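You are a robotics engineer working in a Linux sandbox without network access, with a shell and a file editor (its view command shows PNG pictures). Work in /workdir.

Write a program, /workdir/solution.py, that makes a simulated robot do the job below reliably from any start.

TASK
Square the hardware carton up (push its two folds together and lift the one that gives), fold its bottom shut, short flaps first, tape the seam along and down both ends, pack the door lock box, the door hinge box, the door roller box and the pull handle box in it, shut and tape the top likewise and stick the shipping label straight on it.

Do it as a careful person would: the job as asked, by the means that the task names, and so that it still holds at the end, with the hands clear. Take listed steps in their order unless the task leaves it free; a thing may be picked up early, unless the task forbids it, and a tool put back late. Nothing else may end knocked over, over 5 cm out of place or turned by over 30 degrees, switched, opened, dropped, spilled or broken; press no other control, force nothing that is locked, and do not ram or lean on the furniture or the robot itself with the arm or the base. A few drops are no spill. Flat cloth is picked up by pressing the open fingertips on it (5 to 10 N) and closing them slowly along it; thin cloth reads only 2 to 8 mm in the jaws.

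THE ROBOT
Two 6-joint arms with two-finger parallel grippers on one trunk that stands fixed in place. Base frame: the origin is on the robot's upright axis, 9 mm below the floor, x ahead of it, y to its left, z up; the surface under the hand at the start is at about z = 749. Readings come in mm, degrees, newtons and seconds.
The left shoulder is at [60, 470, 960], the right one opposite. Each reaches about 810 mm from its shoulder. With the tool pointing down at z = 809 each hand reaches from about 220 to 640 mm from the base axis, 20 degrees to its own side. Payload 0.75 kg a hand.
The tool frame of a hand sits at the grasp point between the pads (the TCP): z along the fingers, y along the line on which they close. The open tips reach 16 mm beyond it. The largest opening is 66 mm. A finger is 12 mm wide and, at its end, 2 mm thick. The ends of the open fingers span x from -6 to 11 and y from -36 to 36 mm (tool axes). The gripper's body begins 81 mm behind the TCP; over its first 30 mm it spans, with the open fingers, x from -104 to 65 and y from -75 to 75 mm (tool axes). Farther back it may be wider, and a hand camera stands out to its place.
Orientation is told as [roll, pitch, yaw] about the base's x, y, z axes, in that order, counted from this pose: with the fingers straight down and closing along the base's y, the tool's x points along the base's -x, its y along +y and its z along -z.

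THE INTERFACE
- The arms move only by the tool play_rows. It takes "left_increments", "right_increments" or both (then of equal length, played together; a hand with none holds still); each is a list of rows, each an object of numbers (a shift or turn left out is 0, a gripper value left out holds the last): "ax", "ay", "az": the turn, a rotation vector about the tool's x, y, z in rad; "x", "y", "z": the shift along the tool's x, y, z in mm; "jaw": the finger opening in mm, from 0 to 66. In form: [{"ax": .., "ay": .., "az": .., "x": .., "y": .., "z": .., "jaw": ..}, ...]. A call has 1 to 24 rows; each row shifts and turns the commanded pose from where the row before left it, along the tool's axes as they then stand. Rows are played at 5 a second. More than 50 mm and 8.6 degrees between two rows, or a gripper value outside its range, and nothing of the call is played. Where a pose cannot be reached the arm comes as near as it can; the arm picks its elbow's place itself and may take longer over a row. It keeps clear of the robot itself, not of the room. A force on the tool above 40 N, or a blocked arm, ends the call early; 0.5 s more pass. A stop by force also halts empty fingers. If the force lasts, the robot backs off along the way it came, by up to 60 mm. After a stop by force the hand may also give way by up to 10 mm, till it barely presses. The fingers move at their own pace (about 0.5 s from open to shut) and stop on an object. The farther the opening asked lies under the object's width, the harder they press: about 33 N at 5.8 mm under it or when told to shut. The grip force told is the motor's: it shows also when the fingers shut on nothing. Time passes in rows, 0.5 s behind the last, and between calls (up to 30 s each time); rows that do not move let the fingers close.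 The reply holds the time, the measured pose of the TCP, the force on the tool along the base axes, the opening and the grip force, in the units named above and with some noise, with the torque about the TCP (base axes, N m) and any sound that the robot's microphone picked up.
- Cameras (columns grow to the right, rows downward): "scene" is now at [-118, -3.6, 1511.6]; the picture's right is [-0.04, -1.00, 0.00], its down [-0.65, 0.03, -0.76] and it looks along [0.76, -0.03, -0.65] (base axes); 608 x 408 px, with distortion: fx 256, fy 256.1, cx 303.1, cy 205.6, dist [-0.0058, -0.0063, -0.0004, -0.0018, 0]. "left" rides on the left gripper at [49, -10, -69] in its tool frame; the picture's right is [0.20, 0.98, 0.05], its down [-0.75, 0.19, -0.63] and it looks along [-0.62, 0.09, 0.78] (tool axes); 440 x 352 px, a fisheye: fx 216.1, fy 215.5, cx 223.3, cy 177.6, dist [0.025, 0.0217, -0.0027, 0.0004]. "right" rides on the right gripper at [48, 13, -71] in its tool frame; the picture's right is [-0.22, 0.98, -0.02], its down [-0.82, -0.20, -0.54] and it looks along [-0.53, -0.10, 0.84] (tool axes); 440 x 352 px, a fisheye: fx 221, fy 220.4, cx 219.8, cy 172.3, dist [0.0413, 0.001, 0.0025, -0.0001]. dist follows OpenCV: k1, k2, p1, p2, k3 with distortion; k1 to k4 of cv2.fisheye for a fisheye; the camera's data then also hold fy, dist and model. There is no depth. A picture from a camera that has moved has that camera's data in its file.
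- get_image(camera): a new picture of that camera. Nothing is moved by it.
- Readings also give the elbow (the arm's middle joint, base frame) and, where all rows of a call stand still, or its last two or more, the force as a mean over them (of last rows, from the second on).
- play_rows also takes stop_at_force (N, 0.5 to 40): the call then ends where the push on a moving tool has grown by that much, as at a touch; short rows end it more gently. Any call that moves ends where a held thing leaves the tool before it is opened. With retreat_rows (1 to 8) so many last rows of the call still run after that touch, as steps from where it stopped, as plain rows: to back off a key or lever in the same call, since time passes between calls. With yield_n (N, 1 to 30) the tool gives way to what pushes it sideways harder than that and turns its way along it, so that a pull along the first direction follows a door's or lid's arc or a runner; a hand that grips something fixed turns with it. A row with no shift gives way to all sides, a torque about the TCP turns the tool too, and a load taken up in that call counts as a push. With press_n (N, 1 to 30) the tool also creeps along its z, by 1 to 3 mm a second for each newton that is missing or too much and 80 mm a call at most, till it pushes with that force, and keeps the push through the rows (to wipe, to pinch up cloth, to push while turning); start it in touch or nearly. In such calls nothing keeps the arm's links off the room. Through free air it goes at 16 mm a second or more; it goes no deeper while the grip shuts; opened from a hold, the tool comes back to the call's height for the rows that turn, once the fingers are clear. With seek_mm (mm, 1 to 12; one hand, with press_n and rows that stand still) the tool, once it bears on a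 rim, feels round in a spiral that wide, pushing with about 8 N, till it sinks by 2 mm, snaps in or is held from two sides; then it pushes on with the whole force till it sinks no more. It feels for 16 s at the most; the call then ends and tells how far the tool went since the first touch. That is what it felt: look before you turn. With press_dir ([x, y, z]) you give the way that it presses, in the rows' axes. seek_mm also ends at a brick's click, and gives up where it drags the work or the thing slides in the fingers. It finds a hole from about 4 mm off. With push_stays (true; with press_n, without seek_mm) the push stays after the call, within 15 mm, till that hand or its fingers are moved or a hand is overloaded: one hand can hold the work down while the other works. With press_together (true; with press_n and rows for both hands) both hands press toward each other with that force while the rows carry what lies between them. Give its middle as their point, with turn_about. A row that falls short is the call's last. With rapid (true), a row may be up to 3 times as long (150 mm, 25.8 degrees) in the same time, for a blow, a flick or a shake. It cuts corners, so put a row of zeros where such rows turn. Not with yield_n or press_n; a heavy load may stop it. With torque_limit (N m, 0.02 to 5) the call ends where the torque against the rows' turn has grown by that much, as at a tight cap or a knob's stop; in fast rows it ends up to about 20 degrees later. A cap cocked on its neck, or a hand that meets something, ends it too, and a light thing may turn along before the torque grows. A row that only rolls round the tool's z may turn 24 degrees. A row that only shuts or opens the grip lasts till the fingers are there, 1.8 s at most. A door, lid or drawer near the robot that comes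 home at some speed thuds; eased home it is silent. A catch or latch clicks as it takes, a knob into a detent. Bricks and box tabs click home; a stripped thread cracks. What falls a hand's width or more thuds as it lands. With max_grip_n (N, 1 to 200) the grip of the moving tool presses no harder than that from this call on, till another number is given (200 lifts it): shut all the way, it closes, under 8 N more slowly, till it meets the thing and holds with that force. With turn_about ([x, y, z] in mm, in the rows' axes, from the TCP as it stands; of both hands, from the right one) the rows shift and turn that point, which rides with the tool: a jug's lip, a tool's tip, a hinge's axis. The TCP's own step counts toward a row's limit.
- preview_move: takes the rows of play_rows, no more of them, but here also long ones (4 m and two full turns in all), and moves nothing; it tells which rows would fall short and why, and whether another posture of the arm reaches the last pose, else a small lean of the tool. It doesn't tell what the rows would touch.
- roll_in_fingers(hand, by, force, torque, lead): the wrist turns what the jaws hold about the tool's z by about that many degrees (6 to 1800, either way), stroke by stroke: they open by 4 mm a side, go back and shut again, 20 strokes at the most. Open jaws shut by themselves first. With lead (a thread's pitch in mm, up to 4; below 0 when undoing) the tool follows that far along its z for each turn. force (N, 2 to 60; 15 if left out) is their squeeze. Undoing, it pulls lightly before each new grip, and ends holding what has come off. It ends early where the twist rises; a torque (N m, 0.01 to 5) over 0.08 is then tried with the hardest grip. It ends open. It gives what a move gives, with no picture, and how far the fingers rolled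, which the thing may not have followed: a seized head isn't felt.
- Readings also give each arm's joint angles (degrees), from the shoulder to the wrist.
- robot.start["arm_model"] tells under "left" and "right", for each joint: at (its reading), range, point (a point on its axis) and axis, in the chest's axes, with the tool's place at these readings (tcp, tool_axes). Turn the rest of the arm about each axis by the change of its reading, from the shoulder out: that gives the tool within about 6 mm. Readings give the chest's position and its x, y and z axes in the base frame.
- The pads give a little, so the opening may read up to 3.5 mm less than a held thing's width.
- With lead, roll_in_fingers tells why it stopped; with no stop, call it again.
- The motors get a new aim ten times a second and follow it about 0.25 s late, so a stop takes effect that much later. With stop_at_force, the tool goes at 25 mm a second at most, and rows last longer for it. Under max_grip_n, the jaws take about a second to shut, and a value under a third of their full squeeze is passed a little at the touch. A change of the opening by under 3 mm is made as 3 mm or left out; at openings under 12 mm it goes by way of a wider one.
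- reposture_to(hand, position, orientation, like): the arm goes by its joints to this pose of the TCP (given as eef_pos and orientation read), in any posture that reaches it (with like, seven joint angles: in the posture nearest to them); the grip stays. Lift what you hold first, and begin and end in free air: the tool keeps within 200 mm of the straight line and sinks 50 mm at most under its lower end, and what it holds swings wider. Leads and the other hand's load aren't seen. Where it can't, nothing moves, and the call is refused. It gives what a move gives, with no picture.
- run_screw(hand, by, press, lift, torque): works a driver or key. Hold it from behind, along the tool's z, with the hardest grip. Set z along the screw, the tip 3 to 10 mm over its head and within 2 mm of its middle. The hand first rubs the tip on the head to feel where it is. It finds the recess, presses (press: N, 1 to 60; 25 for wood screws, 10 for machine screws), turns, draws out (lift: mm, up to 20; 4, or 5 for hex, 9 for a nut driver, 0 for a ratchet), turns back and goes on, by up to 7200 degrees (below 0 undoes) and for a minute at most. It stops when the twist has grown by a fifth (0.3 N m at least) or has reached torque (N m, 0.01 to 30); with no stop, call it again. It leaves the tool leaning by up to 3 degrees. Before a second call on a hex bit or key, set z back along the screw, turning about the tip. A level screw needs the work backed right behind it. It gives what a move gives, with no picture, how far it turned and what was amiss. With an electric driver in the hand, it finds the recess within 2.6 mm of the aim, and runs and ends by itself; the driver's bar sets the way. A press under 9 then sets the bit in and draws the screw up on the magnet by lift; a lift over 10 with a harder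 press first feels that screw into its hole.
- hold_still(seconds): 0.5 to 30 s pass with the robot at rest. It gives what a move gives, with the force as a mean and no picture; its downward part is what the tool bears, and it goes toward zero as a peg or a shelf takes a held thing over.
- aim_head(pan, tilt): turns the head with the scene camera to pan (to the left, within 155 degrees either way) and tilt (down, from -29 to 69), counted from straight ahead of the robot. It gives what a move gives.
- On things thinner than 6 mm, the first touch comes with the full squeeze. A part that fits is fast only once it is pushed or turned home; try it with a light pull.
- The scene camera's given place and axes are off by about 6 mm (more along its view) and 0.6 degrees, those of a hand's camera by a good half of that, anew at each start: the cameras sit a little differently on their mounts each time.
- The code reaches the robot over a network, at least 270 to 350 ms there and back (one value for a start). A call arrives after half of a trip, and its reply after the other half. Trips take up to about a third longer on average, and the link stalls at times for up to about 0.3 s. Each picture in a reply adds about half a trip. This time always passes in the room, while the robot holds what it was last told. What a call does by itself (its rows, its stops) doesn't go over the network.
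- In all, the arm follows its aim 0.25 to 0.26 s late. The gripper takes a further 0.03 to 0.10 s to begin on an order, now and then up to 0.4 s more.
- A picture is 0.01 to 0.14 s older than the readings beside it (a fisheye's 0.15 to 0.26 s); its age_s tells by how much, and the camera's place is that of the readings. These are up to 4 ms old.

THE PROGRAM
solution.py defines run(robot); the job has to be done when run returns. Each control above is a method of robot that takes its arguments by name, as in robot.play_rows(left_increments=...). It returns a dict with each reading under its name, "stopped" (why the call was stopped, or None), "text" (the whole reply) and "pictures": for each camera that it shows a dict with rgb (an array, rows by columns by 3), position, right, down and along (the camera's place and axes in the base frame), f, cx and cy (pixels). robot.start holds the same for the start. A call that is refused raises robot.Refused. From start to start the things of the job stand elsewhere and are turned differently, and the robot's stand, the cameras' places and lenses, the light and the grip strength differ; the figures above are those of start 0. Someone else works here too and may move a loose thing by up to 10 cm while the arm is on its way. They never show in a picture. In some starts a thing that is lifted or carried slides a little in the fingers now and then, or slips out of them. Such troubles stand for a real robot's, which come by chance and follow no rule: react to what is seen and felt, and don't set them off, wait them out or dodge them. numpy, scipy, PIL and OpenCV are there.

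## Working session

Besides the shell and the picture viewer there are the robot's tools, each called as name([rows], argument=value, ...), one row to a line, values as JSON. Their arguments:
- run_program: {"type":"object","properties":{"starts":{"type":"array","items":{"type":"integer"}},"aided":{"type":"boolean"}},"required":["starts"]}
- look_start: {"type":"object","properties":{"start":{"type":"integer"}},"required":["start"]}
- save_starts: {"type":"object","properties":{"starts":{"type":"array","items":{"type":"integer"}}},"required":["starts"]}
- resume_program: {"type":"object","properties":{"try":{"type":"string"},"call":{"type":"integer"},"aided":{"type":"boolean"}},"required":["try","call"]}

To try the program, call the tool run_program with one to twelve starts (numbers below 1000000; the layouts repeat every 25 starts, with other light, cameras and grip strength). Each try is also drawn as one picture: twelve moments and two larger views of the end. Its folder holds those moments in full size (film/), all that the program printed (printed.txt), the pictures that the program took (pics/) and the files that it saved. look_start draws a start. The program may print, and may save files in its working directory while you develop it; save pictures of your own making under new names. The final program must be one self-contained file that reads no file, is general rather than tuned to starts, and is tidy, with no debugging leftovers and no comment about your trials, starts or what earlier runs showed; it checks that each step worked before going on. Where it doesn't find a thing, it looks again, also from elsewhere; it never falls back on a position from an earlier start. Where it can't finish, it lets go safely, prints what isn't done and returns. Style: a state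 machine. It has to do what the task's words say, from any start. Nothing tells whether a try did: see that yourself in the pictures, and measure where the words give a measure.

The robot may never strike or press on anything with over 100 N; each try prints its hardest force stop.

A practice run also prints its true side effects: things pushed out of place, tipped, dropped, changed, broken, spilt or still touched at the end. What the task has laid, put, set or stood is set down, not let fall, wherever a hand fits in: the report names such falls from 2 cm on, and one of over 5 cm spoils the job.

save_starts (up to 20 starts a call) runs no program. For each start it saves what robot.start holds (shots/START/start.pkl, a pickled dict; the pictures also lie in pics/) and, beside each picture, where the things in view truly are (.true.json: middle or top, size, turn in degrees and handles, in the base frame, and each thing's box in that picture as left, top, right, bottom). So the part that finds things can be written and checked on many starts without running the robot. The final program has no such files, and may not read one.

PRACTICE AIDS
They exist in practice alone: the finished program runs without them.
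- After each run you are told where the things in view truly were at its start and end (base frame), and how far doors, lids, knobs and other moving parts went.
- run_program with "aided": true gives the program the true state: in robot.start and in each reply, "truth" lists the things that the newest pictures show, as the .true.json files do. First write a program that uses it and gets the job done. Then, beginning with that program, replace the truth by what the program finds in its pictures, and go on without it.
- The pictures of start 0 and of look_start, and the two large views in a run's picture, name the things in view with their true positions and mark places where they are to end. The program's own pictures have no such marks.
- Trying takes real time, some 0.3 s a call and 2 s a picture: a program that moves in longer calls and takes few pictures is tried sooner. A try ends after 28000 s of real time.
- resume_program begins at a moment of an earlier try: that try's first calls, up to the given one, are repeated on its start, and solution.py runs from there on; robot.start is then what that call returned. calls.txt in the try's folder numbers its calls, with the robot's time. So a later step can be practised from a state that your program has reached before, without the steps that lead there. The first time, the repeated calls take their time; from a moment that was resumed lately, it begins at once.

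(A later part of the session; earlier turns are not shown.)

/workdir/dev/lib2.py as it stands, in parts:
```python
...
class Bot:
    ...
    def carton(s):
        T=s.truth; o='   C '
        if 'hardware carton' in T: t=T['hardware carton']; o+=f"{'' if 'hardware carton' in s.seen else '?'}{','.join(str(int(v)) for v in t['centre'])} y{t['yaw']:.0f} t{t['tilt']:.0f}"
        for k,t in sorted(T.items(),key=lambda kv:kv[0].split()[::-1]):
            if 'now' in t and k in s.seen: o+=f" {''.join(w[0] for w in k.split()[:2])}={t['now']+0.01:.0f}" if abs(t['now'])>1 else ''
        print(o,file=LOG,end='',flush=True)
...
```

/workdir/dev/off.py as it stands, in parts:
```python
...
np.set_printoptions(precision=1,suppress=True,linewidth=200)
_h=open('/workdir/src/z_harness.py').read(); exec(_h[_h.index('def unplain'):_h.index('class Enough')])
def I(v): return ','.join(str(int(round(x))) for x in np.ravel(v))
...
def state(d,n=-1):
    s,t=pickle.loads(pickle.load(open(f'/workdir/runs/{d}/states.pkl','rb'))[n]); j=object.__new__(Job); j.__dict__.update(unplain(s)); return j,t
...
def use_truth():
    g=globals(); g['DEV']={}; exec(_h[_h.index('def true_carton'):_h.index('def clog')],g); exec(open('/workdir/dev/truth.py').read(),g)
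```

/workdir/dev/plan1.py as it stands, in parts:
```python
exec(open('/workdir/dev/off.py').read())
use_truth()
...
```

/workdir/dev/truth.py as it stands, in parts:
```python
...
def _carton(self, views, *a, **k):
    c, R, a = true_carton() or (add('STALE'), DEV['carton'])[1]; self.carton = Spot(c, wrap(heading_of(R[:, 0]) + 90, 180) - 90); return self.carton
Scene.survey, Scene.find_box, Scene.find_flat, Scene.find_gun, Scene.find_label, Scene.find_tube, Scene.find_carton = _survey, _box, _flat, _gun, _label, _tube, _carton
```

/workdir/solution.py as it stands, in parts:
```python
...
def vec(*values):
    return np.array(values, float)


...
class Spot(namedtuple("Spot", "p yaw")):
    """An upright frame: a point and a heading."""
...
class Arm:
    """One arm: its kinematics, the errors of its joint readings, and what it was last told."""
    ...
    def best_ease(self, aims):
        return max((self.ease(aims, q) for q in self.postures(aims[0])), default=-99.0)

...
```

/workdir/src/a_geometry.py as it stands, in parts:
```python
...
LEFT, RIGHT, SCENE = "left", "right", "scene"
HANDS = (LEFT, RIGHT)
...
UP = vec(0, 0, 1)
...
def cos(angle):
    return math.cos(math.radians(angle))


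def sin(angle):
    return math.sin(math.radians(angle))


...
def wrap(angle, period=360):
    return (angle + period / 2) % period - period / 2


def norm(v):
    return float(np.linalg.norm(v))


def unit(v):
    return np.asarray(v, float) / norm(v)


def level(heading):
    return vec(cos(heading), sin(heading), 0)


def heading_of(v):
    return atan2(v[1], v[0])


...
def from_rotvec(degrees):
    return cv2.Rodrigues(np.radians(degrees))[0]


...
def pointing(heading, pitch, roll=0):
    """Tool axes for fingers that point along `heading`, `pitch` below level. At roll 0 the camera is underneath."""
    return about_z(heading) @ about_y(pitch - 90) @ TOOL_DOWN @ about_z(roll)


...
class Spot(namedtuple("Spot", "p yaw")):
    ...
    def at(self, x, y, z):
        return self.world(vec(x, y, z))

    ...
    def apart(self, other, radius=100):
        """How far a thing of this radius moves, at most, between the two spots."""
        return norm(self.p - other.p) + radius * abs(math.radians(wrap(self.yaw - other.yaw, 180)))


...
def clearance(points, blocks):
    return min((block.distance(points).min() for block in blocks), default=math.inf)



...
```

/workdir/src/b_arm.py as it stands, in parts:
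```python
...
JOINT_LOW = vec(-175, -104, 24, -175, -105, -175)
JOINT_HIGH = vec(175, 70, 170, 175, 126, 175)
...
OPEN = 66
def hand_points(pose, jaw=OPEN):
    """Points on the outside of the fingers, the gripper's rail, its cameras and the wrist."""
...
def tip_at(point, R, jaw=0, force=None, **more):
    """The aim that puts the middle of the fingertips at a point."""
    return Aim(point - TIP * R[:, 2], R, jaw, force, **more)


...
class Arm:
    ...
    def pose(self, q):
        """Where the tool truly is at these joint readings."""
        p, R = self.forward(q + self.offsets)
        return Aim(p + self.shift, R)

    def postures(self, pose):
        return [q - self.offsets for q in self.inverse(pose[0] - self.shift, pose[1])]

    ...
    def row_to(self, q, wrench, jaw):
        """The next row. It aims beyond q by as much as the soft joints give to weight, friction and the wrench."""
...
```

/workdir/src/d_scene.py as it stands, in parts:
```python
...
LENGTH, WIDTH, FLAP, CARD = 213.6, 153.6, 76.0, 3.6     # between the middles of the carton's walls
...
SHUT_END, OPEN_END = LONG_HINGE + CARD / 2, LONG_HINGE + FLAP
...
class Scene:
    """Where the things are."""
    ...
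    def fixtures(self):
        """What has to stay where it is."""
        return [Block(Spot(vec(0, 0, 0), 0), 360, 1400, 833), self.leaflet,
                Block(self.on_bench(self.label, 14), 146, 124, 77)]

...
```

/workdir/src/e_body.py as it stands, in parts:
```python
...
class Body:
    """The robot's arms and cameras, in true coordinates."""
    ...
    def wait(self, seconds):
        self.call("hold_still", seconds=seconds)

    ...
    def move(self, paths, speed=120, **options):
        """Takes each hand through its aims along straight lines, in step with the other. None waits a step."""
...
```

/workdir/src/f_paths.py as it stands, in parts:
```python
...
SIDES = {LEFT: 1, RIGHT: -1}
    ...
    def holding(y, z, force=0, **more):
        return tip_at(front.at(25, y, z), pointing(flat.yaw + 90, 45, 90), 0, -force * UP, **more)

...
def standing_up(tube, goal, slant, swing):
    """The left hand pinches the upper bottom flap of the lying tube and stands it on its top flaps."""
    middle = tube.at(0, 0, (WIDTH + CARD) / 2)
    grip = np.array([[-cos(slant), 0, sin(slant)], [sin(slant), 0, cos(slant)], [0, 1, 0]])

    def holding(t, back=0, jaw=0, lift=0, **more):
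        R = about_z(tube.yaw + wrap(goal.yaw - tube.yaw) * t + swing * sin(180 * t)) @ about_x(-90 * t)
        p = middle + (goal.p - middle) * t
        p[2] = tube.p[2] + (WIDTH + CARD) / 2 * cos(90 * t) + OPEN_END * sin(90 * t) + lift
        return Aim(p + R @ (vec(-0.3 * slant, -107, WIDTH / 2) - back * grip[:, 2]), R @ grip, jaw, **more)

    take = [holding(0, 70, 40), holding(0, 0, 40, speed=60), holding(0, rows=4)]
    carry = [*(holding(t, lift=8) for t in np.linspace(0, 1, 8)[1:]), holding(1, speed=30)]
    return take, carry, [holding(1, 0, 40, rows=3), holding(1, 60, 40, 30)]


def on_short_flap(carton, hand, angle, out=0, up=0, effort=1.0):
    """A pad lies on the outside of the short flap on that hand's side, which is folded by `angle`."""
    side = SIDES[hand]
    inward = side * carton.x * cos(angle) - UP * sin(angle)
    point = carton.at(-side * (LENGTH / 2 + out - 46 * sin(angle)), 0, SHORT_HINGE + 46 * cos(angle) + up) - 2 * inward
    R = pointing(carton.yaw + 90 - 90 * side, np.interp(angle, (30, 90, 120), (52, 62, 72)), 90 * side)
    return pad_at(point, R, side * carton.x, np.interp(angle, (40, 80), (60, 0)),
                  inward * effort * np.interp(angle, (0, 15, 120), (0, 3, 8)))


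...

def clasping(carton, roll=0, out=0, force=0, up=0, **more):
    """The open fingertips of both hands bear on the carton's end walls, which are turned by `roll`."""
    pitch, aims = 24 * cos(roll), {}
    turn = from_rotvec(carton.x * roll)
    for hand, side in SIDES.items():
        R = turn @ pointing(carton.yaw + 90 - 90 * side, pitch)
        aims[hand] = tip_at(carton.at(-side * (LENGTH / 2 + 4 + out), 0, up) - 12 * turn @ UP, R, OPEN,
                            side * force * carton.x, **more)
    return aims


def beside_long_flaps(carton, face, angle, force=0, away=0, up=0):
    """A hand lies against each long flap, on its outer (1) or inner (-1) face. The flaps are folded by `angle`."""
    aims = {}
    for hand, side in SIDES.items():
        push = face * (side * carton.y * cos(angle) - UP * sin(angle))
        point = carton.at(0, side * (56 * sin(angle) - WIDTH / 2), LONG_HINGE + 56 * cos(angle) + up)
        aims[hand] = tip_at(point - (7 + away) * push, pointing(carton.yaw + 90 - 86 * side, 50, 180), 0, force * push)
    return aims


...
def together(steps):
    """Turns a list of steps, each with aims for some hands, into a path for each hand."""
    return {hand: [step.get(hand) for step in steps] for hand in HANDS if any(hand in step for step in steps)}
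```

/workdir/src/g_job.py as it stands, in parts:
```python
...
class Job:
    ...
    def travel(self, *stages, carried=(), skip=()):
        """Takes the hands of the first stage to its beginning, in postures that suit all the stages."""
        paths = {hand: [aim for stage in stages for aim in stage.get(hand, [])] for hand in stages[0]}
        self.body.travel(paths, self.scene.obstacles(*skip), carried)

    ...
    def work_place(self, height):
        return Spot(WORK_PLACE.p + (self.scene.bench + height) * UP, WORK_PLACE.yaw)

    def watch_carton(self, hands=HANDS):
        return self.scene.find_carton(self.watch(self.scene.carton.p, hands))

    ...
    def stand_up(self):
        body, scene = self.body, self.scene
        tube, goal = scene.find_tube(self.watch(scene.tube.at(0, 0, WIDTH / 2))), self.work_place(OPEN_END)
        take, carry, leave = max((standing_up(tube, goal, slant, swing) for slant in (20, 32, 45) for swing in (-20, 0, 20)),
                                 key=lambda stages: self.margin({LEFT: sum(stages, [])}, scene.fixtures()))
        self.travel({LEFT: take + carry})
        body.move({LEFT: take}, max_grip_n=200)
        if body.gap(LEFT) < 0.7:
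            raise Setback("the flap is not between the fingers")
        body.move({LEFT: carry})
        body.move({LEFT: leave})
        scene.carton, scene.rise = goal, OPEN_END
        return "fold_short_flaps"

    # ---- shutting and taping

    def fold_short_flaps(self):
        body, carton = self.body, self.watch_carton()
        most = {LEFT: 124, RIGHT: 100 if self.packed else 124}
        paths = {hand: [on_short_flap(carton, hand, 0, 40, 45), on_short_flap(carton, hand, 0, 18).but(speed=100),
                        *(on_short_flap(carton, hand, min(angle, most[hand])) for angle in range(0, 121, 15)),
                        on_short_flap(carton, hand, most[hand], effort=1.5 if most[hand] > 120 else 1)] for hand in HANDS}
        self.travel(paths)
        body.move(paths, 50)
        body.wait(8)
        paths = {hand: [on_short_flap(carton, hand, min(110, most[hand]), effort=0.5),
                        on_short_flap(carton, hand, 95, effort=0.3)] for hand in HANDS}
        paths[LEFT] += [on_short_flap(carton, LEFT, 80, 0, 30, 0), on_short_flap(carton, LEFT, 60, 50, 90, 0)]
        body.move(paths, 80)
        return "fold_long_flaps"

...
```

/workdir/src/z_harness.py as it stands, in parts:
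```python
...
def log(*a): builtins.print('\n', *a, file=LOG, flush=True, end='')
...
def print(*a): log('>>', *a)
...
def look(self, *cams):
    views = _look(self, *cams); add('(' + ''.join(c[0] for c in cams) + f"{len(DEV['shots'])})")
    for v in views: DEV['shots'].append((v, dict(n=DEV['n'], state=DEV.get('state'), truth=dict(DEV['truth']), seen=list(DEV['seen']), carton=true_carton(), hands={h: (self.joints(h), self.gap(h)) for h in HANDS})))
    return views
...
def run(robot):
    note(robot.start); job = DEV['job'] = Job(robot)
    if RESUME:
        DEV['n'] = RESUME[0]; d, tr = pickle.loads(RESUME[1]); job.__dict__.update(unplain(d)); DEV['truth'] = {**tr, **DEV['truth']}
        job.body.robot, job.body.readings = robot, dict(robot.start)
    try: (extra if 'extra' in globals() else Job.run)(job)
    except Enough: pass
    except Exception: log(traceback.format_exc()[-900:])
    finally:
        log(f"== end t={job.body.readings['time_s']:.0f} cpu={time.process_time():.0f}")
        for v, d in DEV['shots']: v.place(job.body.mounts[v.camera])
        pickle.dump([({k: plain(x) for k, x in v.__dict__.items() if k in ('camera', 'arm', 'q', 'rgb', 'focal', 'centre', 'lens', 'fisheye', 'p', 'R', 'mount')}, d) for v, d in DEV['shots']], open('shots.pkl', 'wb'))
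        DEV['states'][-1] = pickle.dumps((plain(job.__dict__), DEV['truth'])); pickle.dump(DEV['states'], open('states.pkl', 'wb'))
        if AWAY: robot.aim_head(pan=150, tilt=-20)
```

run_program(starts=[5], aided=true)

```text
start 5: the program ran to its end; ended at 216 s after 100 calls; force stops 0; side effects: hp carton front bottom is still touched; picture: runs/059_start5/film.png
truly, at the start (base frame, mm): door lock box middle [633.0, 101.0, 768.0], turned -165.0 degrees; hardware carton inside top [397.0, 149.0, 828.0], turned -115.0 degrees; door hinge box middle [649.0, 233.0, 765.0], turned -65.0 degrees; door roller box middle [395.0, 355.0, 769.0], turned 97.0 degrees; pull handle box middle [326.0, 415.0, 764.0], turned 83.0 degrees; shipping label middle [549.0, -227.0, 825.0], turned -107.0 degrees; hardware carton back wall middle [373.0, -6.0, 761.0], turned to 178.0 degrees (shut 90.0, open 0.0); hardware carton back top flap middle [454.0, -43.0, 761.0], turned to 0.0 degrees (shut 90.0, open 0.0); hardware carton back bottom flap middle [293.0, 32.0, 761.0], turned to 0.0 degrees (shut 90.0, open 0.0); hardware carton left bottom flap middle [373.0, 193.0, 758.0], turned to 0.0 degrees (shut 90.0, open 0.0); hardware carton front bottom flap middle [357.0, 168.0, 752.0], turned to 0.0 degrees (shut 90.0, open 0.0); hardware carton left wall middle [450.0, 157.0, 758.0], turned to 2.0 degrees (shut 90.0, open 0.0); hardware carton front top flap middle [517.0, 92.0, 752.0], turned to 0.0 degrees (shut 90.0, open 0.0); hardware carton left top flap middle [527.0, 121.0, 758.0], turned to 0.0 degrees (shut 90.0, open 0.0); label feeder middle [574.0, -235.0, 787.0], turned -107.0 degrees; red tape gun middle [476.0, -419.0, 779.0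], turned -27.0 degrees
truly, at the end (base frame, mm): hardware carton middle [403.0, 86.0, 876.0], turned -76.0 degrees; door lock box middle [508.0, 466.0, 768.0], turned -178.0 degrees; hardware carton inside top [476.0, 104.0, 923.0], turned -76.0 degrees; door hinge box middle [507.0, 357.0, 765.0], turned 0.0 degrees; door roller box middle [395.0, 355.0, 769.0], turned 97.0 degrees; pull handle box middle [326.0, 415.0, 764.0], turned 83.0 degrees; shipping label middle [549.0, -227.0, 825.0], turned -107.0 degrees; hardware carton front bottom flap middle [378.0, 80.0, 957.0], turned to -37.8 degrees (shut 90.0, open 0.0); hardware carton right bottom flap middle [500.0, -34.0, 963.0], turned to 4.3 degrees (shut 90.0, open 0.0); hardware carton right wall middle [502.0, -37.0, 878.0], turned to 61.3 degrees (shut 90.0, open 0.0); hardware carton left bottom flap middle [452.0, 176.0, 963.0], turned to -8.8 degrees (shut 90.0, open 0.0); hardware carton back bottom flap middle [550.0, 48.0, 968.0], turned to -1.3 degrees (shut 90.0, open 0.0); hardware carton left wall middle [452.0, 171.0, 878.0], turned to 61.3 degrees (shut 90.0, open 0.0); hardware carton back wall middle [551.0, 49.0, 880.0], turned to 118.7 degrees (shut 90.0, open 0.0); hardware carton right top flap middle [503.0, -37.0, 793.0], turned to -1.4 degrees (shut 90.0, open 0.0); hardware carton front top flap middle [402.0, 86.0, 788.0], turned to -3.5 degrees (shut 90.0, open 0.0)
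truly, parts that move: hardware carton back wall turns from 90 (shut) to 0 (open) degrees: 178 at the start, 45 to 178 on the way, 118.7 at the end; hardware carton back top flap turns from 90 (shut) to 0 (open) degrees: 0 at the start, 0 to 11.7 on the way, 11.5 at the end; hardware carton back bottom flap turns from 90 (shut) to 0 (open) degrees: 0 at the start, -6.3 to 1 on the way, -1.3 at the end; hardware carton left bottom flap turns from 90 (shut) to 0 (open) degrees: 0 at the start, -20.1 to 3.8 on the way, -8.8 at the end; hardware carton front bottom flap turns from 90 (shut) to 0 (open) degrees: 0 at the start, -37.9 to 0.1 on the way, -37.8 at the end; hardware carton left wall turns from 90 (shut) to 0 (open) degrees: 2 at the start, 2 to 135 on the way, 61.3 at the end; hardware carton front top flap turns from 90 (shut) to 0 (open) degrees: 0 at the start, -3.5 to 1.7 on the way, -3.5 at the end; hardware carton left top flap turns from 90 (shut) to 0 (open) degrees: 0 at the start, -0.2 to 0 on the way, -0.2 at the end
```

```bash
cd /workdir && ./lg 059
```

```text
--- 059_start5
 == plan_squaring @43 t=53
 == make_room @43 t=53
 #44 |l 639,234,839 e-1,-3,1 f-20,7,-1 C 405,61,757 y-115 w2 (sl27)
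 #47 |l 650,227,765 e1,-6,2 g49.4
 #48 |l 643,228,834 e-4,-5,-9 g49.1 [hinge 640,237,835 y-65 t1]
 #49 |l 504,356,832 g49.1 C 405,62,757 y-115 w2 [hinge 506,358,831 y0 t5]
 #50 |l 499,357,830 e1,2,-3 [hinge 507,357,765 y0 t0] (sl29)
 == make_room @52 t=76
 #53 |l 605,115,836 e-3,-3,2 f-14,8,1 C 405,61,757 y-115 w2 (sl31)
 #56 |l 632,97,769 e-2,-4,3 f-11,7,3 g55.6 C 405,62,756 y-115 w2
 #57 |l 624,102,829 e-5,-2,-16 g53.8 [lock 627,107,826 y-166 t3]
 #58 |l 502,461,831 e-3,1,-5 g53.8 [lock 505,465,829 y-177 t12]
 #59 |l 485,463,832 e0,3,-1 [lock 508,466,768 y-178 t0] (sl33)
 == make_room @61 t=94
 == slide_flat @61 t=94
 #62 |l 328,152,963 |r 338,-39,965 (slr35)
 #66 |l 403,152,807 |r 407,-29,807 C 405,62,757 y-115 w2
 #67 |l 448,110,806 |r 440,-73,801 e-2,-3,-6 C 443,21,757 y-120 w2
 == slide_flat @67 t=108
 #68 |l 329,154,964 |r 339,-40,962 e-1,-1,-3 (slr38)
 == square @71 t=111
 #72 |l 344,140,798 |r 356,-130,823
 #73 |l 370,123,753 f-6,7,20 |r 369,-109,764 e0,-4,-1 f-12,-19,8 C 448,16,757 y-121 w2
 #74 |r 483,99,884 e2,-3,4 f-14,-16,5 C 517,132,806 y-119 w135
 #76 |l 339,143,784 |r 378,-91,988 C 483,91,829 y-120 w90
 == stand_up @76 t=138
 #77 |l 354,203,1002 |r 379,-50,1001 C 482,91,829 y-120 w90 (slr41)
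 #81 |l 382,207,905
 #82 |l 401,139,906 g2.6 C 481,87,829 y-120 w87
 #83 |l 479,40,974 g2.3 C 409,57,878 y-92 w70 lb=4
 #84 |l 479,81,1041 e1,-1,-3 C 408,54,876 y-92 w70
 == fold_short_flaps @84 t=161
 #85 |l 295,174,1054 |r 304,-103,1052 C 408,54,876 y-92 w70 ft=2 (slr44)
 #89 |l 412,179,1031 |r 404,-72,1032 C 408,54,876 y-92 w70
 #90 |l 426,119,943 e15,-1,43 f-8,0,37 g6.2 |r 423,-17,935 e17,-5,36 f4,8,31 g6.2 C 436,41,874 y-52 w34 up0,-57,-2 bb=-6 fb=-30 lb=-20 rb=9 rt=-12 C 436,41,874 y-52 w35
 #92 |l 411,158,1045 |r 417,-12,938 e10,-5,17 g6.0 C 426,44,877 y-50 w32 up0,-57,-3 bb=-2 fb=-34 lb=-9 rb=4 bt=12 rt=-8
 == fold_long_flaps @92 t=191
 #93 |l 300,185,1054 (sl47)
 #96 |l 346,97,1080 C 426,43,877 y-50 w31 up0,-57,-4 bb=-2 fb=-34 lb=-9 rb=4 rt=-8
 #97 |l 309,8,1026 C 426,43,877 y-50 w31 up0,-57,-3 bb=-2 fb=-34 lb=-9 rb=4 rt=-8
 #98 |l 380,37,994 e-23,-20,11 f-9,-10,11 C 439,50,875 y-57 w38 up0,-57,-2 bb=-4 fb=-35 lb=-9 rb=6 rt=-10
 #99 |l 407,58,990 e-14,-14,61 |r 427,-33,973 e-23,28,-78 dq16 STOP stopped in row 4 (right hand): the held thing left the tool; the commanded pose is now the measured o
 tate)()
 ~~~~~~~~~~~~~~~~~~~~~~~~~^^
 File "solution.py", line 1003, in fold_long_flaps
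 body.move({RIGHT: [body.aim(RIGHT).shifted(130 * UP + 70 * first.x, speed=120)],
 ~~~~~~~~~^^^^^^^^^^^^^^^^^^^^^^^^^^^^^^^^^^^^^^^^^^^^^^^^^^^^^^^^^^^^^^^^^^^^^^^
 LEFT: [None, on_near_flap(first, 60, 6), on_near_flap(first, 75, 6), on_near_flap(first, 90, 12)]}, 40)
 ^^^^^^^^^^^^^^^^^^^^^^^^^^^^^^^^^^^^^^^^^^^^^^^^^^^^^^^^^^^^^^^^^^^^^^^^^^^^^^^^^^^^^^^^^^^^^^^^^^^^^^^
 File "solution.py", line 546, in move
 self.play({hand: track[1:] for hand, track in tracks.items()}, **options)
 ~~~~~~~~~^^^^^^^^^^^^^^^^^^^^^^^^^^^^^^^^^^^^^^^^^^^^^^^^^^^^^^^^^^^^^^^^
 File "solution.py", line 526, in play
 raise Setback(stopped)
<run_path>.Setback: stopped in row 4 (right hand): the held thing left the tool; the commanded pose is now the measured one

 == end t=212 cpu=6
```

```bash
cd /workdir && python3 - <<'E'
s=open('src/f_paths.py').read()
a=s.index('def clasping'); b=s.index('def beside_long')
s=s[:a]+'''def clasping(carton, force=0, out=0, up=0, roll=0, skew=0, **more):
    """The open fingertips of both hands bear on the end walls of the carton, which is turned over by `roll`."""
    turn, aims = from_rotvec(carton.x * roll), {}
    for hand, side in SIDES.items():
        heading = carton.yaw + skew + 90 - 90 * side
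        point = carton.at(-side * LENGTH / 2, 0, up) - (4 + out) * level(heading) - 12 * turn @ UP
        aims[hand] = tip_at(point, turn @ pointing(heading, 24 * cos(roll)), OPEN, side * force * carton.x, **more)
    return aims


'''+s[b:]
open('src/f_paths.py','w').write(s)
s=open('dev/truth.py').read()
s=s.replace("180) - 90); return self.carton","180) - 90); self.skew = wrap(heading_of(R[:, 0] * cos(a) + R[:, 2] * sin(a)) - self.carton.yaw - 90, 180); return self.carton")
open('dev/truth.py','w').write(s)
s=open('src/z_harness.py').read()
s=s.replace("log(traceback.format_exc()[-900:])","log(' / '.join(l.strip()[-110:] for l in traceback.format_exc().split('\\n') if 'File' in l or l[:1].strip())[-420:])")
open('src/z_harness.py','w').write(s)
E
cat > dev/x.py <<'E'

def extra(job):
    body, scene = job.body, job.scene
    goal = job.work_place(OPEN_END); c = job.watch_carton(); sg = -np.sign(scene.skew)
    job.travel(together([clasping(c, 0, 50, 40, skew=scene.skew), clasping(goal)]))
    for over, hold in ((0, 0.5), (10, 3), (25, 3), (0, 0.5), (-10, 0.5), (0, 5)):
        c = scene.find_carton([]); k = scene.skew; log('try', over, hold)
        body.move(together([clasping(c, 0, 15, skew=k), clasping(c, 0, skew=k, speed=40), clasping(c, 9, skew=k, rows=3), clasping(goal, 9, skew=over * sg, rows=8)])); body.wait(hold)
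        body.move(together([clasping(goal, 9, skew=over * sg * .5, rows=3), clasping(goal, 0, skew=over * sg * .5, rows=3), clasping(goal, 0, 25, speed=50)]))
    body.wait(20); body.look(SCENE, *HANDS)
E
./mk resume=059_start5:84 extra=truth,x away
```

```text
(no output)
```

resume_program(try="059_start5", call=84, aided=true)

```text
start 5: the program ran to its end; ended at 209 s after 16 calls; force stops 0; side effects: none; picture: runs/060_start5/film.png
truly, at the start (base frame, mm): door lock box middle [633.0, 101.0, 768.0], turned -165.0 degrees; hardware carton inside top [397.0, 149.0, 828.0], turned -115.0 degrees; door hinge box middle [649.0, 233.0, 765.0], turned -65.0 degrees; door roller box middle [395.0, 355.0, 769.0], turned 97.0 degrees; pull handle box middle [326.0, 415.0, 764.0], turned 83.0 degrees; shipping label middle [549.0, -227.0, 825.0], turned -107.0 degrees; hardware carton back wall middle [373.0, -6.0, 761.0], turned to 178.0 degrees (shut 90.0, open 0.0); hardware carton back top flap middle [454.0, -43.0, 761.0], turned to 0.0 degrees (shut 90.0, open 0.0); hardware carton back bottom flap middle [293.0, 32.0, 761.0], turned to 0.0 degrees (shut 90.0, open 0.0); hardware carton left bottom flap middle [373.0, 193.0, 758.0], turned to 0.0 degrees (shut 90.0, open 0.0); hardware carton front bottom flap middle [357.0, 168.0, 752.0], turned to 0.0 degrees (shut 90.0, open 0.0); hardware carton left wall middle [450.0, 157.0, 758.0], turned to 2.0 degrees (shut 90.0, open 0.0); hardware carton front top flap middle [517.0, 92.0, 752.0], turned to 0.0 degrees (shut 90.0, open 0.0); hardware carton left top flap middle [527.0, 121.0, 758.0], turned to 0.0 degrees (shut 90.0, open 0.0); label feeder middle [574.0, -235.0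, 787.0], turned -107.0 degrees; red tape gun middle [476.0, -419.0, 779.0], turned -27.0 degrees
truly, at the end (base frame, mm): hardware carton middle [473.0, 11.0, 876.0], turned -11.0 degrees; door lock box middle [508.0, 466.0, 768.0], turned -178.0 degrees; hardware carton inside top [487.0, 86.0, 921.0], turned -11.0 degrees; door hinge box middle [507.0, 357.0, 765.0], turned 0.0 degrees; door roller box middle [395.0, 355.0, 769.0], turned 97.0 degrees; pull handle box middle [326.0, 415.0, 764.0], turned 83.0 degrees; hardware carton left wall middle [406.0, 98.0, 876.0], turned to 70.3 degrees (shut 90.0, open 0.0); hardware carton left top flap middle [406.0, 98.0, 792.0], turned to -0.0 degrees (shut 90.0, open 0.0); hardware carton left bottom flap middle [407.0, 97.0, 961.0], turned to 1.4 degrees (shut 90.0, open 0.0); hardware carton back wall middle [549.0, 143.0, 876.0], turned to 109.7 degrees (shut 90.0, open 0.0); hardware carton front top flap middle [473.0, 11.0, 788.0], turned to 1.1 degrees (shut 90.0, open 0.0); hardware carton back top flap middle [549.0, 143.0, 788.0], turned to -0.0 degrees (shut 90.0, open 0.0); hardware carton front bottom flap middle [473.0, 11.0, 965.0], turned to 0.0 degrees (shut 90.0, open 0.0); hardware carton back bottom flap middle [549.0, 143.0, 965.0], turned to 0.3 degrees (shut 90.0, open 0.0); hardware carton right wall middle [616.0, 56.0, 876.0], turned to 70.3 degrees (shut 90.0, open 0.0); hardware carton right top flap middle [616.0, 56.0, 792.0], turned to -0.0 degrees (shut 90.0, open 0.0)
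truly, parts that move: hardware carton back wall turns from 90 (shut) to 0 (open) degrees: 178 at the start, 45 to 178 on the way, 109.7 at the end; hardware carton back top flap turns from 90 (shut) to 0 (open) degrees: 0 at the start, 0 to 0 on the way, -0 at the end; hardware carton back bottom flap turns from 90 (shut) to 0 (open) degrees: 0 at the start, 0 to 1 on the way, 0.3 at the end; hardware carton left bottom flap turns from 90 (shut) to 0 (open) degrees: 0 at the start, 0 to 3.8 on the way, 1.4 at the end; hardware carton front bottom flap turns from 90 (shut) to 0 (open) degrees: 0 at the start, 0 to 0.1 on the way, 0 at the end; hardware carton left wall turns from 90 (shut) to 0 (open) degrees: 2 at the start, 2 to 135 on the way, 70.3 at the end; hardware carton front top flap turns from 90 (shut) to 0 (open) degrees: 0 at the start, 0 to 2 on the way, 1.1 at the end; hardware carton left top flap turns from 90 (shut) to 0 (open) degrees: 0 at the start, 0 to 0 on the way, -0 at the end
```

```bash
cd /workdir && ./lg 060 '#'
```

```text
--- 060_start5
 #85 |l 295,174,1054 |r 304,-103,1052 C 409,54,876 y-91 w70 ft=2 C 408,54,876 y-92 w70 ft=2 (slr0)
 #89 |l 448,170,1066 |r 385,-104,902 C 408,54,876 y-92 w70
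 #90 |l 431,210,905 |r 385,-104,902
 try 0 0.5
 #91 |l 381,128,867 e-22,-23,3 |r 371,-49,869 e-24,22,5 C 399,41,876 y-57 w52 C 400,41,876 y-56 w52
 #93 |l 404,175,864 |r 395,-96,861 e0,-1,-3 C 405,36,876 y-61 w67
 try 10 3
 #94 |l 379,125,869 e-23,-25,5 |r 371,-49,865 e-25,22,0 C 402,44,876 y-43 w51
 #96 |l 405,175,864 |r 396,-97,862 e1,-1,-3 C 414,44,876 y-43 w69
 try 25 3
 #97 |l 378,123,870 e-23,-27,5 |r 370,-44,864 e-27,26,-1 C 498,75,876 y-6 w69 C 498,74,876 y-6 w69
 #99 |l 406,175,865 |r 395,-97,862 e0,-2,-3 C 511,77,876 y-11 w70
 try 0 0.5
 Traceback (most recent call last): / File "solution.py", line 1143, in run / File "solution.py", line 1182, in extra / File "solution.py", line 544, in move / <run_path>
 == end t=206 cpu=0
```

```bash
cd /workdir && python3 - <<'E'
s=open('src/f_paths.py').read()
a=s.index('def clasping'); b=s.index('def beside_long')
s=s[:a]+'''def clasping(carton, force=0, out=0, up=0, roll=0, **more):
    """The open fingertips of both hands bear on the end walls of the carton, which is turned over by `roll`."""
    turn = from_rotvec(carton.x * roll)
    return {hand: tip_at(carton.at(-side * (LENGTH / 2 + 4 + out), 0, up) - 12 * turn @ UP,
                         turn @ pointing(carton.yaw + 90 - 90 * side, 24 * cos(roll)), OPEN, side * force * carton.x, **more)
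            for hand, side in SIDES.items()}


'''+s[b:]
s=s.replace("carry = [*(holding(t, lift=8) for t in np.linspace(0, 1, 8)[1:]), holding(1, speed=30)]","carry = [*(holding(t, lift=45 - 25 * t, speed=90) for t in np.linspace(0, 1, 8)), holding(1, speed=30)]")
s=s.replace('def on_short_flap','''def at_folds(carton, skew, force=0, out=0, up=0, **more):
    """The half-open fingers of each hand straddle one of the two corners that were the flat carton's folds."""
    diagonal = LENGTH * carton.x + WIDTH * level(carton.yaw + 90 + skew)
    depth = 22 * math.tan(math.radians(45 - skew / 2)) - 6
    aims = {}
    for hand, side in SIDES.items():
        heading = carton.yaw + 135 - 90 * side + skew / 2
        point = carton.at(0, 0, up - 20) - side * diagonal / 2 + (depth - out) * level(heading)
        aims[hand] = tip_at(point, pointing(heading, 36 - 10 * side), 44, side * force * unit(diagonal), **more)
    return aims


def on_short_flap''')
open('src/f_paths.py','w').write(s)
s=open('src/g_job.py').read()
s=s.replace('''        return "fold_short_flaps"

    # ---- shutting''','''        return "true_up"

    def true_up(self):
        """Pushed a little past square, the creases spring back to where they were set."""
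        carton, goal, skew = self.watch_carton(), self.work_place(OPEN_END), self.scene.skew
        if skew > -3.5 and carton.apart(goal) < 35:
            return "fold_short_flaps"
        paths = together([at_folds(carton, skew, out=60, up=30), at_folds(carton, skew, out=30), at_folds(carton, skew, speed=40),
                          at_folds(carton, skew, 1.5), at_folds(goal, 10, 2.5, rows=10, speed=40), at_folds(goal, 10, 2.5, rows=4),
                          at_folds(goal, 0, rows=5), at_folds(goal, 0, out=40, speed=50), at_folds(goal, 0, out=60, up=30)])
        self.travel(paths)
        self.body.move(paths)
        return "true_up"

    # ---- shutting''')
s=s.replace("        body, carton = self.body, self.watch_carton()\n        most","        body, carton = self.body, self.scene.carton\n        most")
open('src/g_job.py','w').write(s)
s=open('mk').read()
s=s.replace("AWAY={'away' in o}","AWAY={'away' in o}\\nSTATE={o.get('state')!r}")
open('mk','w').write(s)
s=open('src/z_harness.py').read()
s=s.replace("        job.body.robot, job.body.readings = robot, dict(robot.start)\n","        job.body.robot, job.body.readings = robot, dict(robot.start); job.state = STATE or job.state; job.scene.__dict__ = {**Scene().__dict__, **job.scene.__dict__}\n")
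open('src/z_harness.py','w').write(s)
E
./mk resume=059_start5:84 extra=truth away state=true_up until=tape
```

```text
(no output)
```

resume_program(try="059_start5", call=84, aided=true)

```text
start 5: the program ran to its end; ended at 171 s after 5 calls; force stops 0; side effects: none; picture: runs/061_start5/film.png
truly, at the start (base frame, mm): door lock box middle [633.0, 101.0, 768.0], turned -165.0 degrees; hardware carton inside top [397.0, 149.0, 828.0], turned -115.0 degrees; door hinge box middle [649.0, 233.0, 765.0], turned -65.0 degrees; door roller box middle [395.0, 355.0, 769.0], turned 97.0 degrees; pull handle box middle [326.0, 415.0, 764.0], turned 83.0 degrees; shipping label middle [549.0, -227.0, 825.0], turned -107.0 degrees; hardware carton back wall middle [373.0, -6.0, 761.0], turned to 178.0 degrees (shut 90.0, open 0.0); hardware carton back top flap middle [454.0, -43.0, 761.0], turned to 0.0 degrees (shut 90.0, open 0.0); hardware carton back bottom flap middle [293.0, 32.0, 761.0], turned to 0.0 degrees (shut 90.0, open 0.0); hardware carton left bottom flap middle [373.0, 193.0, 758.0], turned to 0.0 degrees (shut 90.0, open 0.0); hardware carton front bottom flap middle [357.0, 168.0, 752.0], turned to 0.0 degrees (shut 90.0, open 0.0); hardware carton left wall middle [450.0, 157.0, 758.0], turned to 2.0 degrees (shut 90.0, open 0.0); hardware carton front top flap middle [517.0, 92.0, 752.0], turned to 0.0 degrees (shut 90.0, open 0.0); hardware carton left top flap middle [527.0, 121.0, 758.0], turned to 0.0 degrees (shut 90.0, open 0.0); label feeder middle [574.0, -235.0, 787.0], turned -107.0 degrees; red tape gun middle [476.0, -419.0, 779.0], turned -27.0 degrees
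truly, at the end (base frame, mm): hardware carton middle [336.0, 81.0, 876.0], turned -92.0 degrees; door lock box middle [508.0, 466.0, 768.0], turned -178.0 degrees; door hinge box middle [507.0, 357.0, 765.0], turned 0.0 degrees; door roller box middle [395.0, 355.0, 769.0], turned 97.0 degrees; pull handle box middle [326.0, 415.0, 764.0], turned 83.0 degrees; shipping label middle [549.0, -227.0, 825.0], turned -107.0 degrees; hardware carton front bottom flap middle [336.0, 81.0, 965.0], turned to 0.0 degrees (shut 90.0, open 0.0); hardware carton right bottom flap middle [404.0, -52.0, 961.0], turned to 1.4 degrees (shut 90.0, open 0.0); hardware carton left bottom flap middle [412.0, 160.0, 961.0], turned to 1.4 degrees (shut 90.0, open 0.0); hardware carton right wall middle [404.0, -53.0, 876.0], turned to 70.3 degrees (shut 90.0, open 0.0); hardware carton left wall middle [412.0, 161.0, 876.0], turned to 70.3 degrees (shut 90.0, open 0.0); hardware carton back bottom flap middle [479.0, 27.0, 965.0], turned to 0.3 degrees (shut 90.0, open 0.0); hardware carton back wall middle [480.0, 27.0, 876.0], turned to 109.7 degrees (shut 90.0, open 0.0); hardware carton right top flap middle [404.0, -53.0, 792.0], turned to -0.0 degrees (shut 90.0, open 0.0); hardware carton front top flap middle [337.0, 81.0, 788.0], turned to 1.7 degrees (shut 90.0, open 0.0); hardware carton left top flap middle [412.0, 161.0, 792.0], turned to -0.0 degrees (shut 90.0, open 0.0)
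truly, parts that move: hardware carton back wall turns from 90 (shut) to 0 (open) degrees: 178 at the start, 109.7 to 178 on the way, 109.7 at the end; hardware carton back top flap turns from 90 (shut) to 0 (open) degrees: 0 at the start, 0 to 0 on the way, -0 at the end; hardware carton back bottom flap turns from 90 (shut) to 0 (open) degrees: 0 at the start, 0 to 0.3 on the way, 0.3 at the end; hardware carton left bottom flap turns from 90 (shut) to 0 (open) degrees: 0 at the start, 0 to 1.4 on the way, 1.4 at the end; hardware carton front bottom flap turns from 90 (shut) to 0 (open) degrees: 0 at the start, 0 to 0 on the way, 0 at the end; hardware carton left wall turns from 90 (shut) to 0 (open) degrees: 2 at the start, 2 to 70.3 on the way, 70.3 at the end; hardware carton front top flap turns from 90 (shut) to 0 (open) degrees: 0 at the start, 0 to 1.7 on the way, 1.7 at the end; hardware carton left top flap turns from 90 (shut) to 0 (open) degrees: 0 at the start, 0 to 0 on the way, -0 at the end
```

```bash
cd /workdir && ./lg 061 '#'
```

```text
--- 061_start5
 #85 |l 295,174,1054 |r 304,-103,1052 C 408,54,876 y-92 w70 ft=2 (slr0)
 t recent call last): / File "solution.py", line 1165, in run / File "solution.py", line 787, in run / File "solution.py", line 1158, in step / File "solution.py", line 7
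 == end t=166 cpu=0
```

```bash
cd /workdir && tail -2 runs/061_start5/log.txt | rev | cut -c1-200 | rev; sed -i "s/\[-420:\])/[-200:][::1].replace('File \"solution.py\", line ', ''))/" src/z_harness.py; cat > dev/q.py <<'E'
exec(open('/workdir/dev/off.py').read())
A={h:Arm(h) for h in HANDS}
src=open('/workdir/src/f_paths.py').read()
for hd,pt in ((135,46),(135,30),(125,30),(120,35),(115,25)):
  exec(src.replace('135 - 90 * side',f'(45 if side>0 else {hd})').replace('36 - 10 * side',f'26 if side>0 else {pt}'))
  print(hd,pt,[[round(A[h].best_ease([at_folds(Spot(vec(x,y,876),-92),k,out=o)[h] for o in (60,0)])) for h in HANDS] for x,y,k in ((408,54,-20),(400,40,10),(420,70,0),(380,20,0))])
E
python3 dev/q.py
```

```text
135 46 [[13, 5], [16, -2], [12, 1], [15, -5]]
135 30 [[13, 14], [16, 12], [12, 8], [15, 16]]
125 30 [[13, 21], [16, 13], [12, 12], [15, 18]]
120 35 [[13, 21], [16, 9], [12, 12], [15, 15]]
115 25 [[13, 33], [16, 25], [12, 25], [15, 30]]bash: rev: command not found
bash: rev: command not found
```

```bash
cd /workdir && tail -2 runs/061_start5/log.txt | cut -c250-; sed -i 's/pointing(heading, 36 - 10 \* side)/pointing(heading, 25)/' src/f_paths.py
```

```text
ne 802, in travel / File "solution.py", line 595, in travel / File "solution.py", line 565, in route / <run_path>.Setback: the right hand cannot work at [ 501. -119.  898.]
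```

```bash
cd /workdir && ./mk resume=059_start5:84 extra=truth away state=true_up until=tape
```

```text
(no output)
```

resume_program(try="059_start5", call=84, aided=true)

```text
start 5: the program ran to its end; ended at 171 s after 5 calls; force stops 0; side effects: none; picture: runs/062_start5/film.png
truly, at the start (base frame, mm): door lock box middle [633.0, 101.0, 768.0], turned -165.0 degrees; hardware carton inside top [397.0, 149.0, 828.0], turned -115.0 degrees; door hinge box middle [649.0, 233.0, 765.0], turned -65.0 degrees; door roller box middle [395.0, 355.0, 769.0], turned 97.0 degrees; pull handle box middle [326.0, 415.0, 764.0], turned 83.0 degrees; shipping label middle [549.0, -227.0, 825.0], turned -107.0 degrees; hardware carton back wall middle [373.0, -6.0, 761.0], turned to 178.0 degrees (shut 90.0, open 0.0); hardware carton back top flap middle [454.0, -43.0, 761.0], turned to 0.0 degrees (shut 90.0, open 0.0); hardware carton back bottom flap middle [293.0, 32.0, 761.0], turned to 0.0 degrees (shut 90.0, open 0.0); hardware carton left bottom flap middle [373.0, 193.0, 758.0], turned to 0.0 degrees (shut 90.0, open 0.0); hardware carton front bottom flap middle [357.0, 168.0, 752.0], turned to 0.0 degrees (shut 90.0, open 0.0); hardware carton left wall middle [450.0, 157.0, 758.0], turned to 2.0 degrees (shut 90.0, open 0.0); hardware carton front top flap middle [517.0, 92.0, 752.0], turned to 0.0 degrees (shut 90.0, open 0.0); hardware carton left top flap middle [527.0, 121.0, 758.0], turned to 0.0 degrees (shut 90.0, open 0.0); label feeder middle [574.0, -235.0, 787.0], turned -107.0 degrees; red tape gun middle [476.0, -419.0, 779.0], turned -27.0 degrees
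truly, at the end (base frame, mm): hardware carton middle [336.0, 81.0, 876.0], turned -92.0 degrees; door lock box middle [508.0, 466.0, 768.0], turned -178.0 degrees; door hinge box middle [507.0, 357.0, 765.0], turned 0.0 degrees; door roller box middle [395.0, 355.0, 769.0], turned 97.0 degrees; pull handle box middle [326.0, 415.0, 764.0], turned 83.0 degrees; shipping label middle [549.0, -227.0, 825.0], turned -107.0 degrees; hardware carton front bottom flap middle [336.0, 81.0, 965.0], turned to 0.0 degrees (shut 90.0, open 0.0); hardware carton right bottom flap middle [404.0, -52.0, 961.0], turned to 1.4 degrees (shut 90.0, open 0.0); hardware carton left bottom flap middle [412.0, 160.0, 961.0], turned to 1.4 degrees (shut 90.0, open 0.0); hardware carton right wall middle [404.0, -53.0, 876.0], turned to 70.3 degrees (shut 90.0, open 0.0); hardware carton left wall middle [412.0, 161.0, 876.0], turned to 70.3 degrees (shut 90.0, open 0.0); hardware carton back bottom flap middle [479.0, 27.0, 965.0], turned to 0.3 degrees (shut 90.0, open 0.0); hardware carton back wall middle [480.0, 27.0, 876.0], turned to 109.7 degrees (shut 90.0, open 0.0); hardware carton right top flap middle [404.0, -53.0, 792.0], turned to -0.0 degrees (shut 90.0, open 0.0); hardware carton front top flap middle [337.0, 81.0, 788.0], turned to 1.7 degrees (shut 90.0, open 0.0); hardware carton left top flap middle [412.0, 161.0, 792.0], turned to -0.0 degrees (shut 90.0, open 0.0)
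truly, parts that move: hardware carton back wall turns from 90 (shut) to 0 (open) degrees: 178 at the start, 109.7 to 178 on the way, 109.7 at the end; hardware carton back top flap turns from 90 (shut) to 0 (open) degrees: 0 at the start, 0 to 0 on the way, -0 at the end; hardware carton back bottom flap turns from 90 (shut) to 0 (open) degrees: 0 at the start, 0 to 0.3 on the way, 0.3 at the end; hardware carton left bottom flap turns from 90 (shut) to 0 (open) degrees: 0 at the start, 0 to 1.4 on the way, 1.4 at the end; hardware carton front bottom flap turns from 90 (shut) to 0 (open) degrees: 0 at the start, 0 to 0 on the way, 0 at the end; hardware carton left wall turns from 90 (shut) to 0 (open) degrees: 2 at the start, 2 to 70.3 on the way, 70.3 at the end; hardware carton front top flap turns from 90 (shut) to 0 (open) degrees: 0 at the start, 0 to 1.7 on the way, 1.7 at the end; hardware carton left top flap turns from 90 (shut) to 0 (open) degrees: 0 at the start, 0 to 0 on the way, -0 at the end
```

```bash
cd /workdir && ./lg 062 '#' 200
```

```text
--- 062_start5
 #85 |l 295,174,1054 |r 304,-103,1052 C 408,54,876 y-92 w70 ft=2 (slr0)
 _up / 802, in travel / 595, in travel / 565, in route / <run_path>.Setback: the right hand cannot work at [ 503. -122. 893.]
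 == end t=166 cpu=0
```

```bash
cd /workdir && cat >> dev/off.py <<'E'
def fake(j,verbose=True):
    """dry run: no physics; the scene is as expected"""
    b=j.body; b.readings={'time_s':0}; j.scene.__dict__={**Scene().__dict__,**j.scene.__dict__}
    Body.call=lambda s,c,**k:{'stopped':None}; Body.joints=lambda s,h:s.arms[h].q; Body.look=lambda s,*c:[]
    class Any(float):
        __lt__=__gt__=lambda s,o:(o in(17,27))
        __sub__=lambda s,o:0
    Body.gap=lambda s,h:Any(1)
    for k in ('flat','tube','carton','gun','label'): setattr(Scene,'find_'+k,lambda s,*a,k=k,**kw:getattr(s,k))
    Scene.find_box=lambda s,n,*a,**k:s.boxes[n]
    j.worst={}
    def play(s,tracks,**o):
        out=''
        for h,t in tracks.items():
            a=s.arms[h]; Q=np.array([a.q]+[x[0] for x in t]); m=np.minimum(Q-JOINT_LOW,JOINT_HIGH-Q).min(0); d=abs(np.diff(Q,axis=0)).max()
            for x in t: a.row_to(*x)
            c=min(clearance(hand_points(a.pose(q),a.jaw),j.scene.fixtures()) for q in Q)
            out+=f' |{h[0]} n{len(t)} m{m.min():.0f}(q{m.argmin()}) d{d:.0f} c{c:.0f}'
            w=j.worst.setdefault(j.state,[99,0,999]); w[:]=min(w[0],round(m.min())),max(w[1],round(d)),min(w[2],round(c))
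        if verbose: print(j.state,out)
    Body.play=play
    return j
E
cat > dev/q.py <<'E'
exec(open('/workdir/dev/off.py').read())
j=fake(state('062_start5')[0]); print(j.scene.carton,j.scene.skew)
c=j.scene.carton; a=j.body.arms[RIGHT]
for k in (dict(out=60,up=30),dict(out=0)):
  aim=at_folds(c,j.scene.skew,**k)[RIGHT]; print(aim.p,a.postures(aim))
E
python3 dev/q.py
```

```text
Spot(p=array([407.8,  53.8, 876.2]), yaw=-91.7007947674946) -19.70039862800516
[ 503.3 -122.   893. ] [array([  21.6,   59.5,   47. ,   58.9,   94. , -113. ]), array([  21.6,   59.5,   47. , -121.1,  -95.2,   67. ])]
[470.3 -72.  863. ] [array([  27.5,   59.5,   53.1,   60.9,   86.3, -115.9]), array([  27.5,   59.5,   53.1, -119.1,  -87.5,   64.1])]
```

```bash
cd /workdir && python3 - <<'E'
s=open('src/f_paths.py').read()
a=s.index('    diagonal = LENGTH'); b=s.index('def on_short_flap')
s=s[:a]+'''    across = level(carton.yaw + 90 + skew)
    diagonal, span = (LENGTH + 6) * carton.x + (WIDTH + 6) * across, 40 * across - 19 * carton.x
    aims = {}
    for hand, side in SIDES.items():
        heading = heading_of(span) - 90 * side
        point = carton.at(0, 0, up - 20) + side * (40 * across + 19 * carton.x - diagonal) / 2 - out * level(heading)
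        aims[hand] = tip_at(point, pointing(heading, 25), norm(span), side * force * unit(diagonal), **more)
    return aims


'''+s[b:]
open('src/f_paths.py','w').write(s)
E
cat > dev/dr.py <<'E'
exec(open('/workdir/dev/off.py').read())
r,n=sys.argv[1].split(':'); j=fake(state(r,int(n))[0],len(sys.argv)>3); j.scene.skew=-15
for st in sys.argv[2].split(','):
    j.state=st; getattr(j,st)()
print(j.worst)
E
python3 dev/dr.py 059_start5:84 true_up,fold_short_flaps,fold_long_flaps,take_gun,put_gun_back
```

```text
{'true_up': [13, 10, 11], 'fold_short_flaps': [15, 11, 41], 'fold_long_flaps': [29, 8, 128], 'take_gun': [43, 6, 80], 'put_gun_back': [43, 4, 82]}
```

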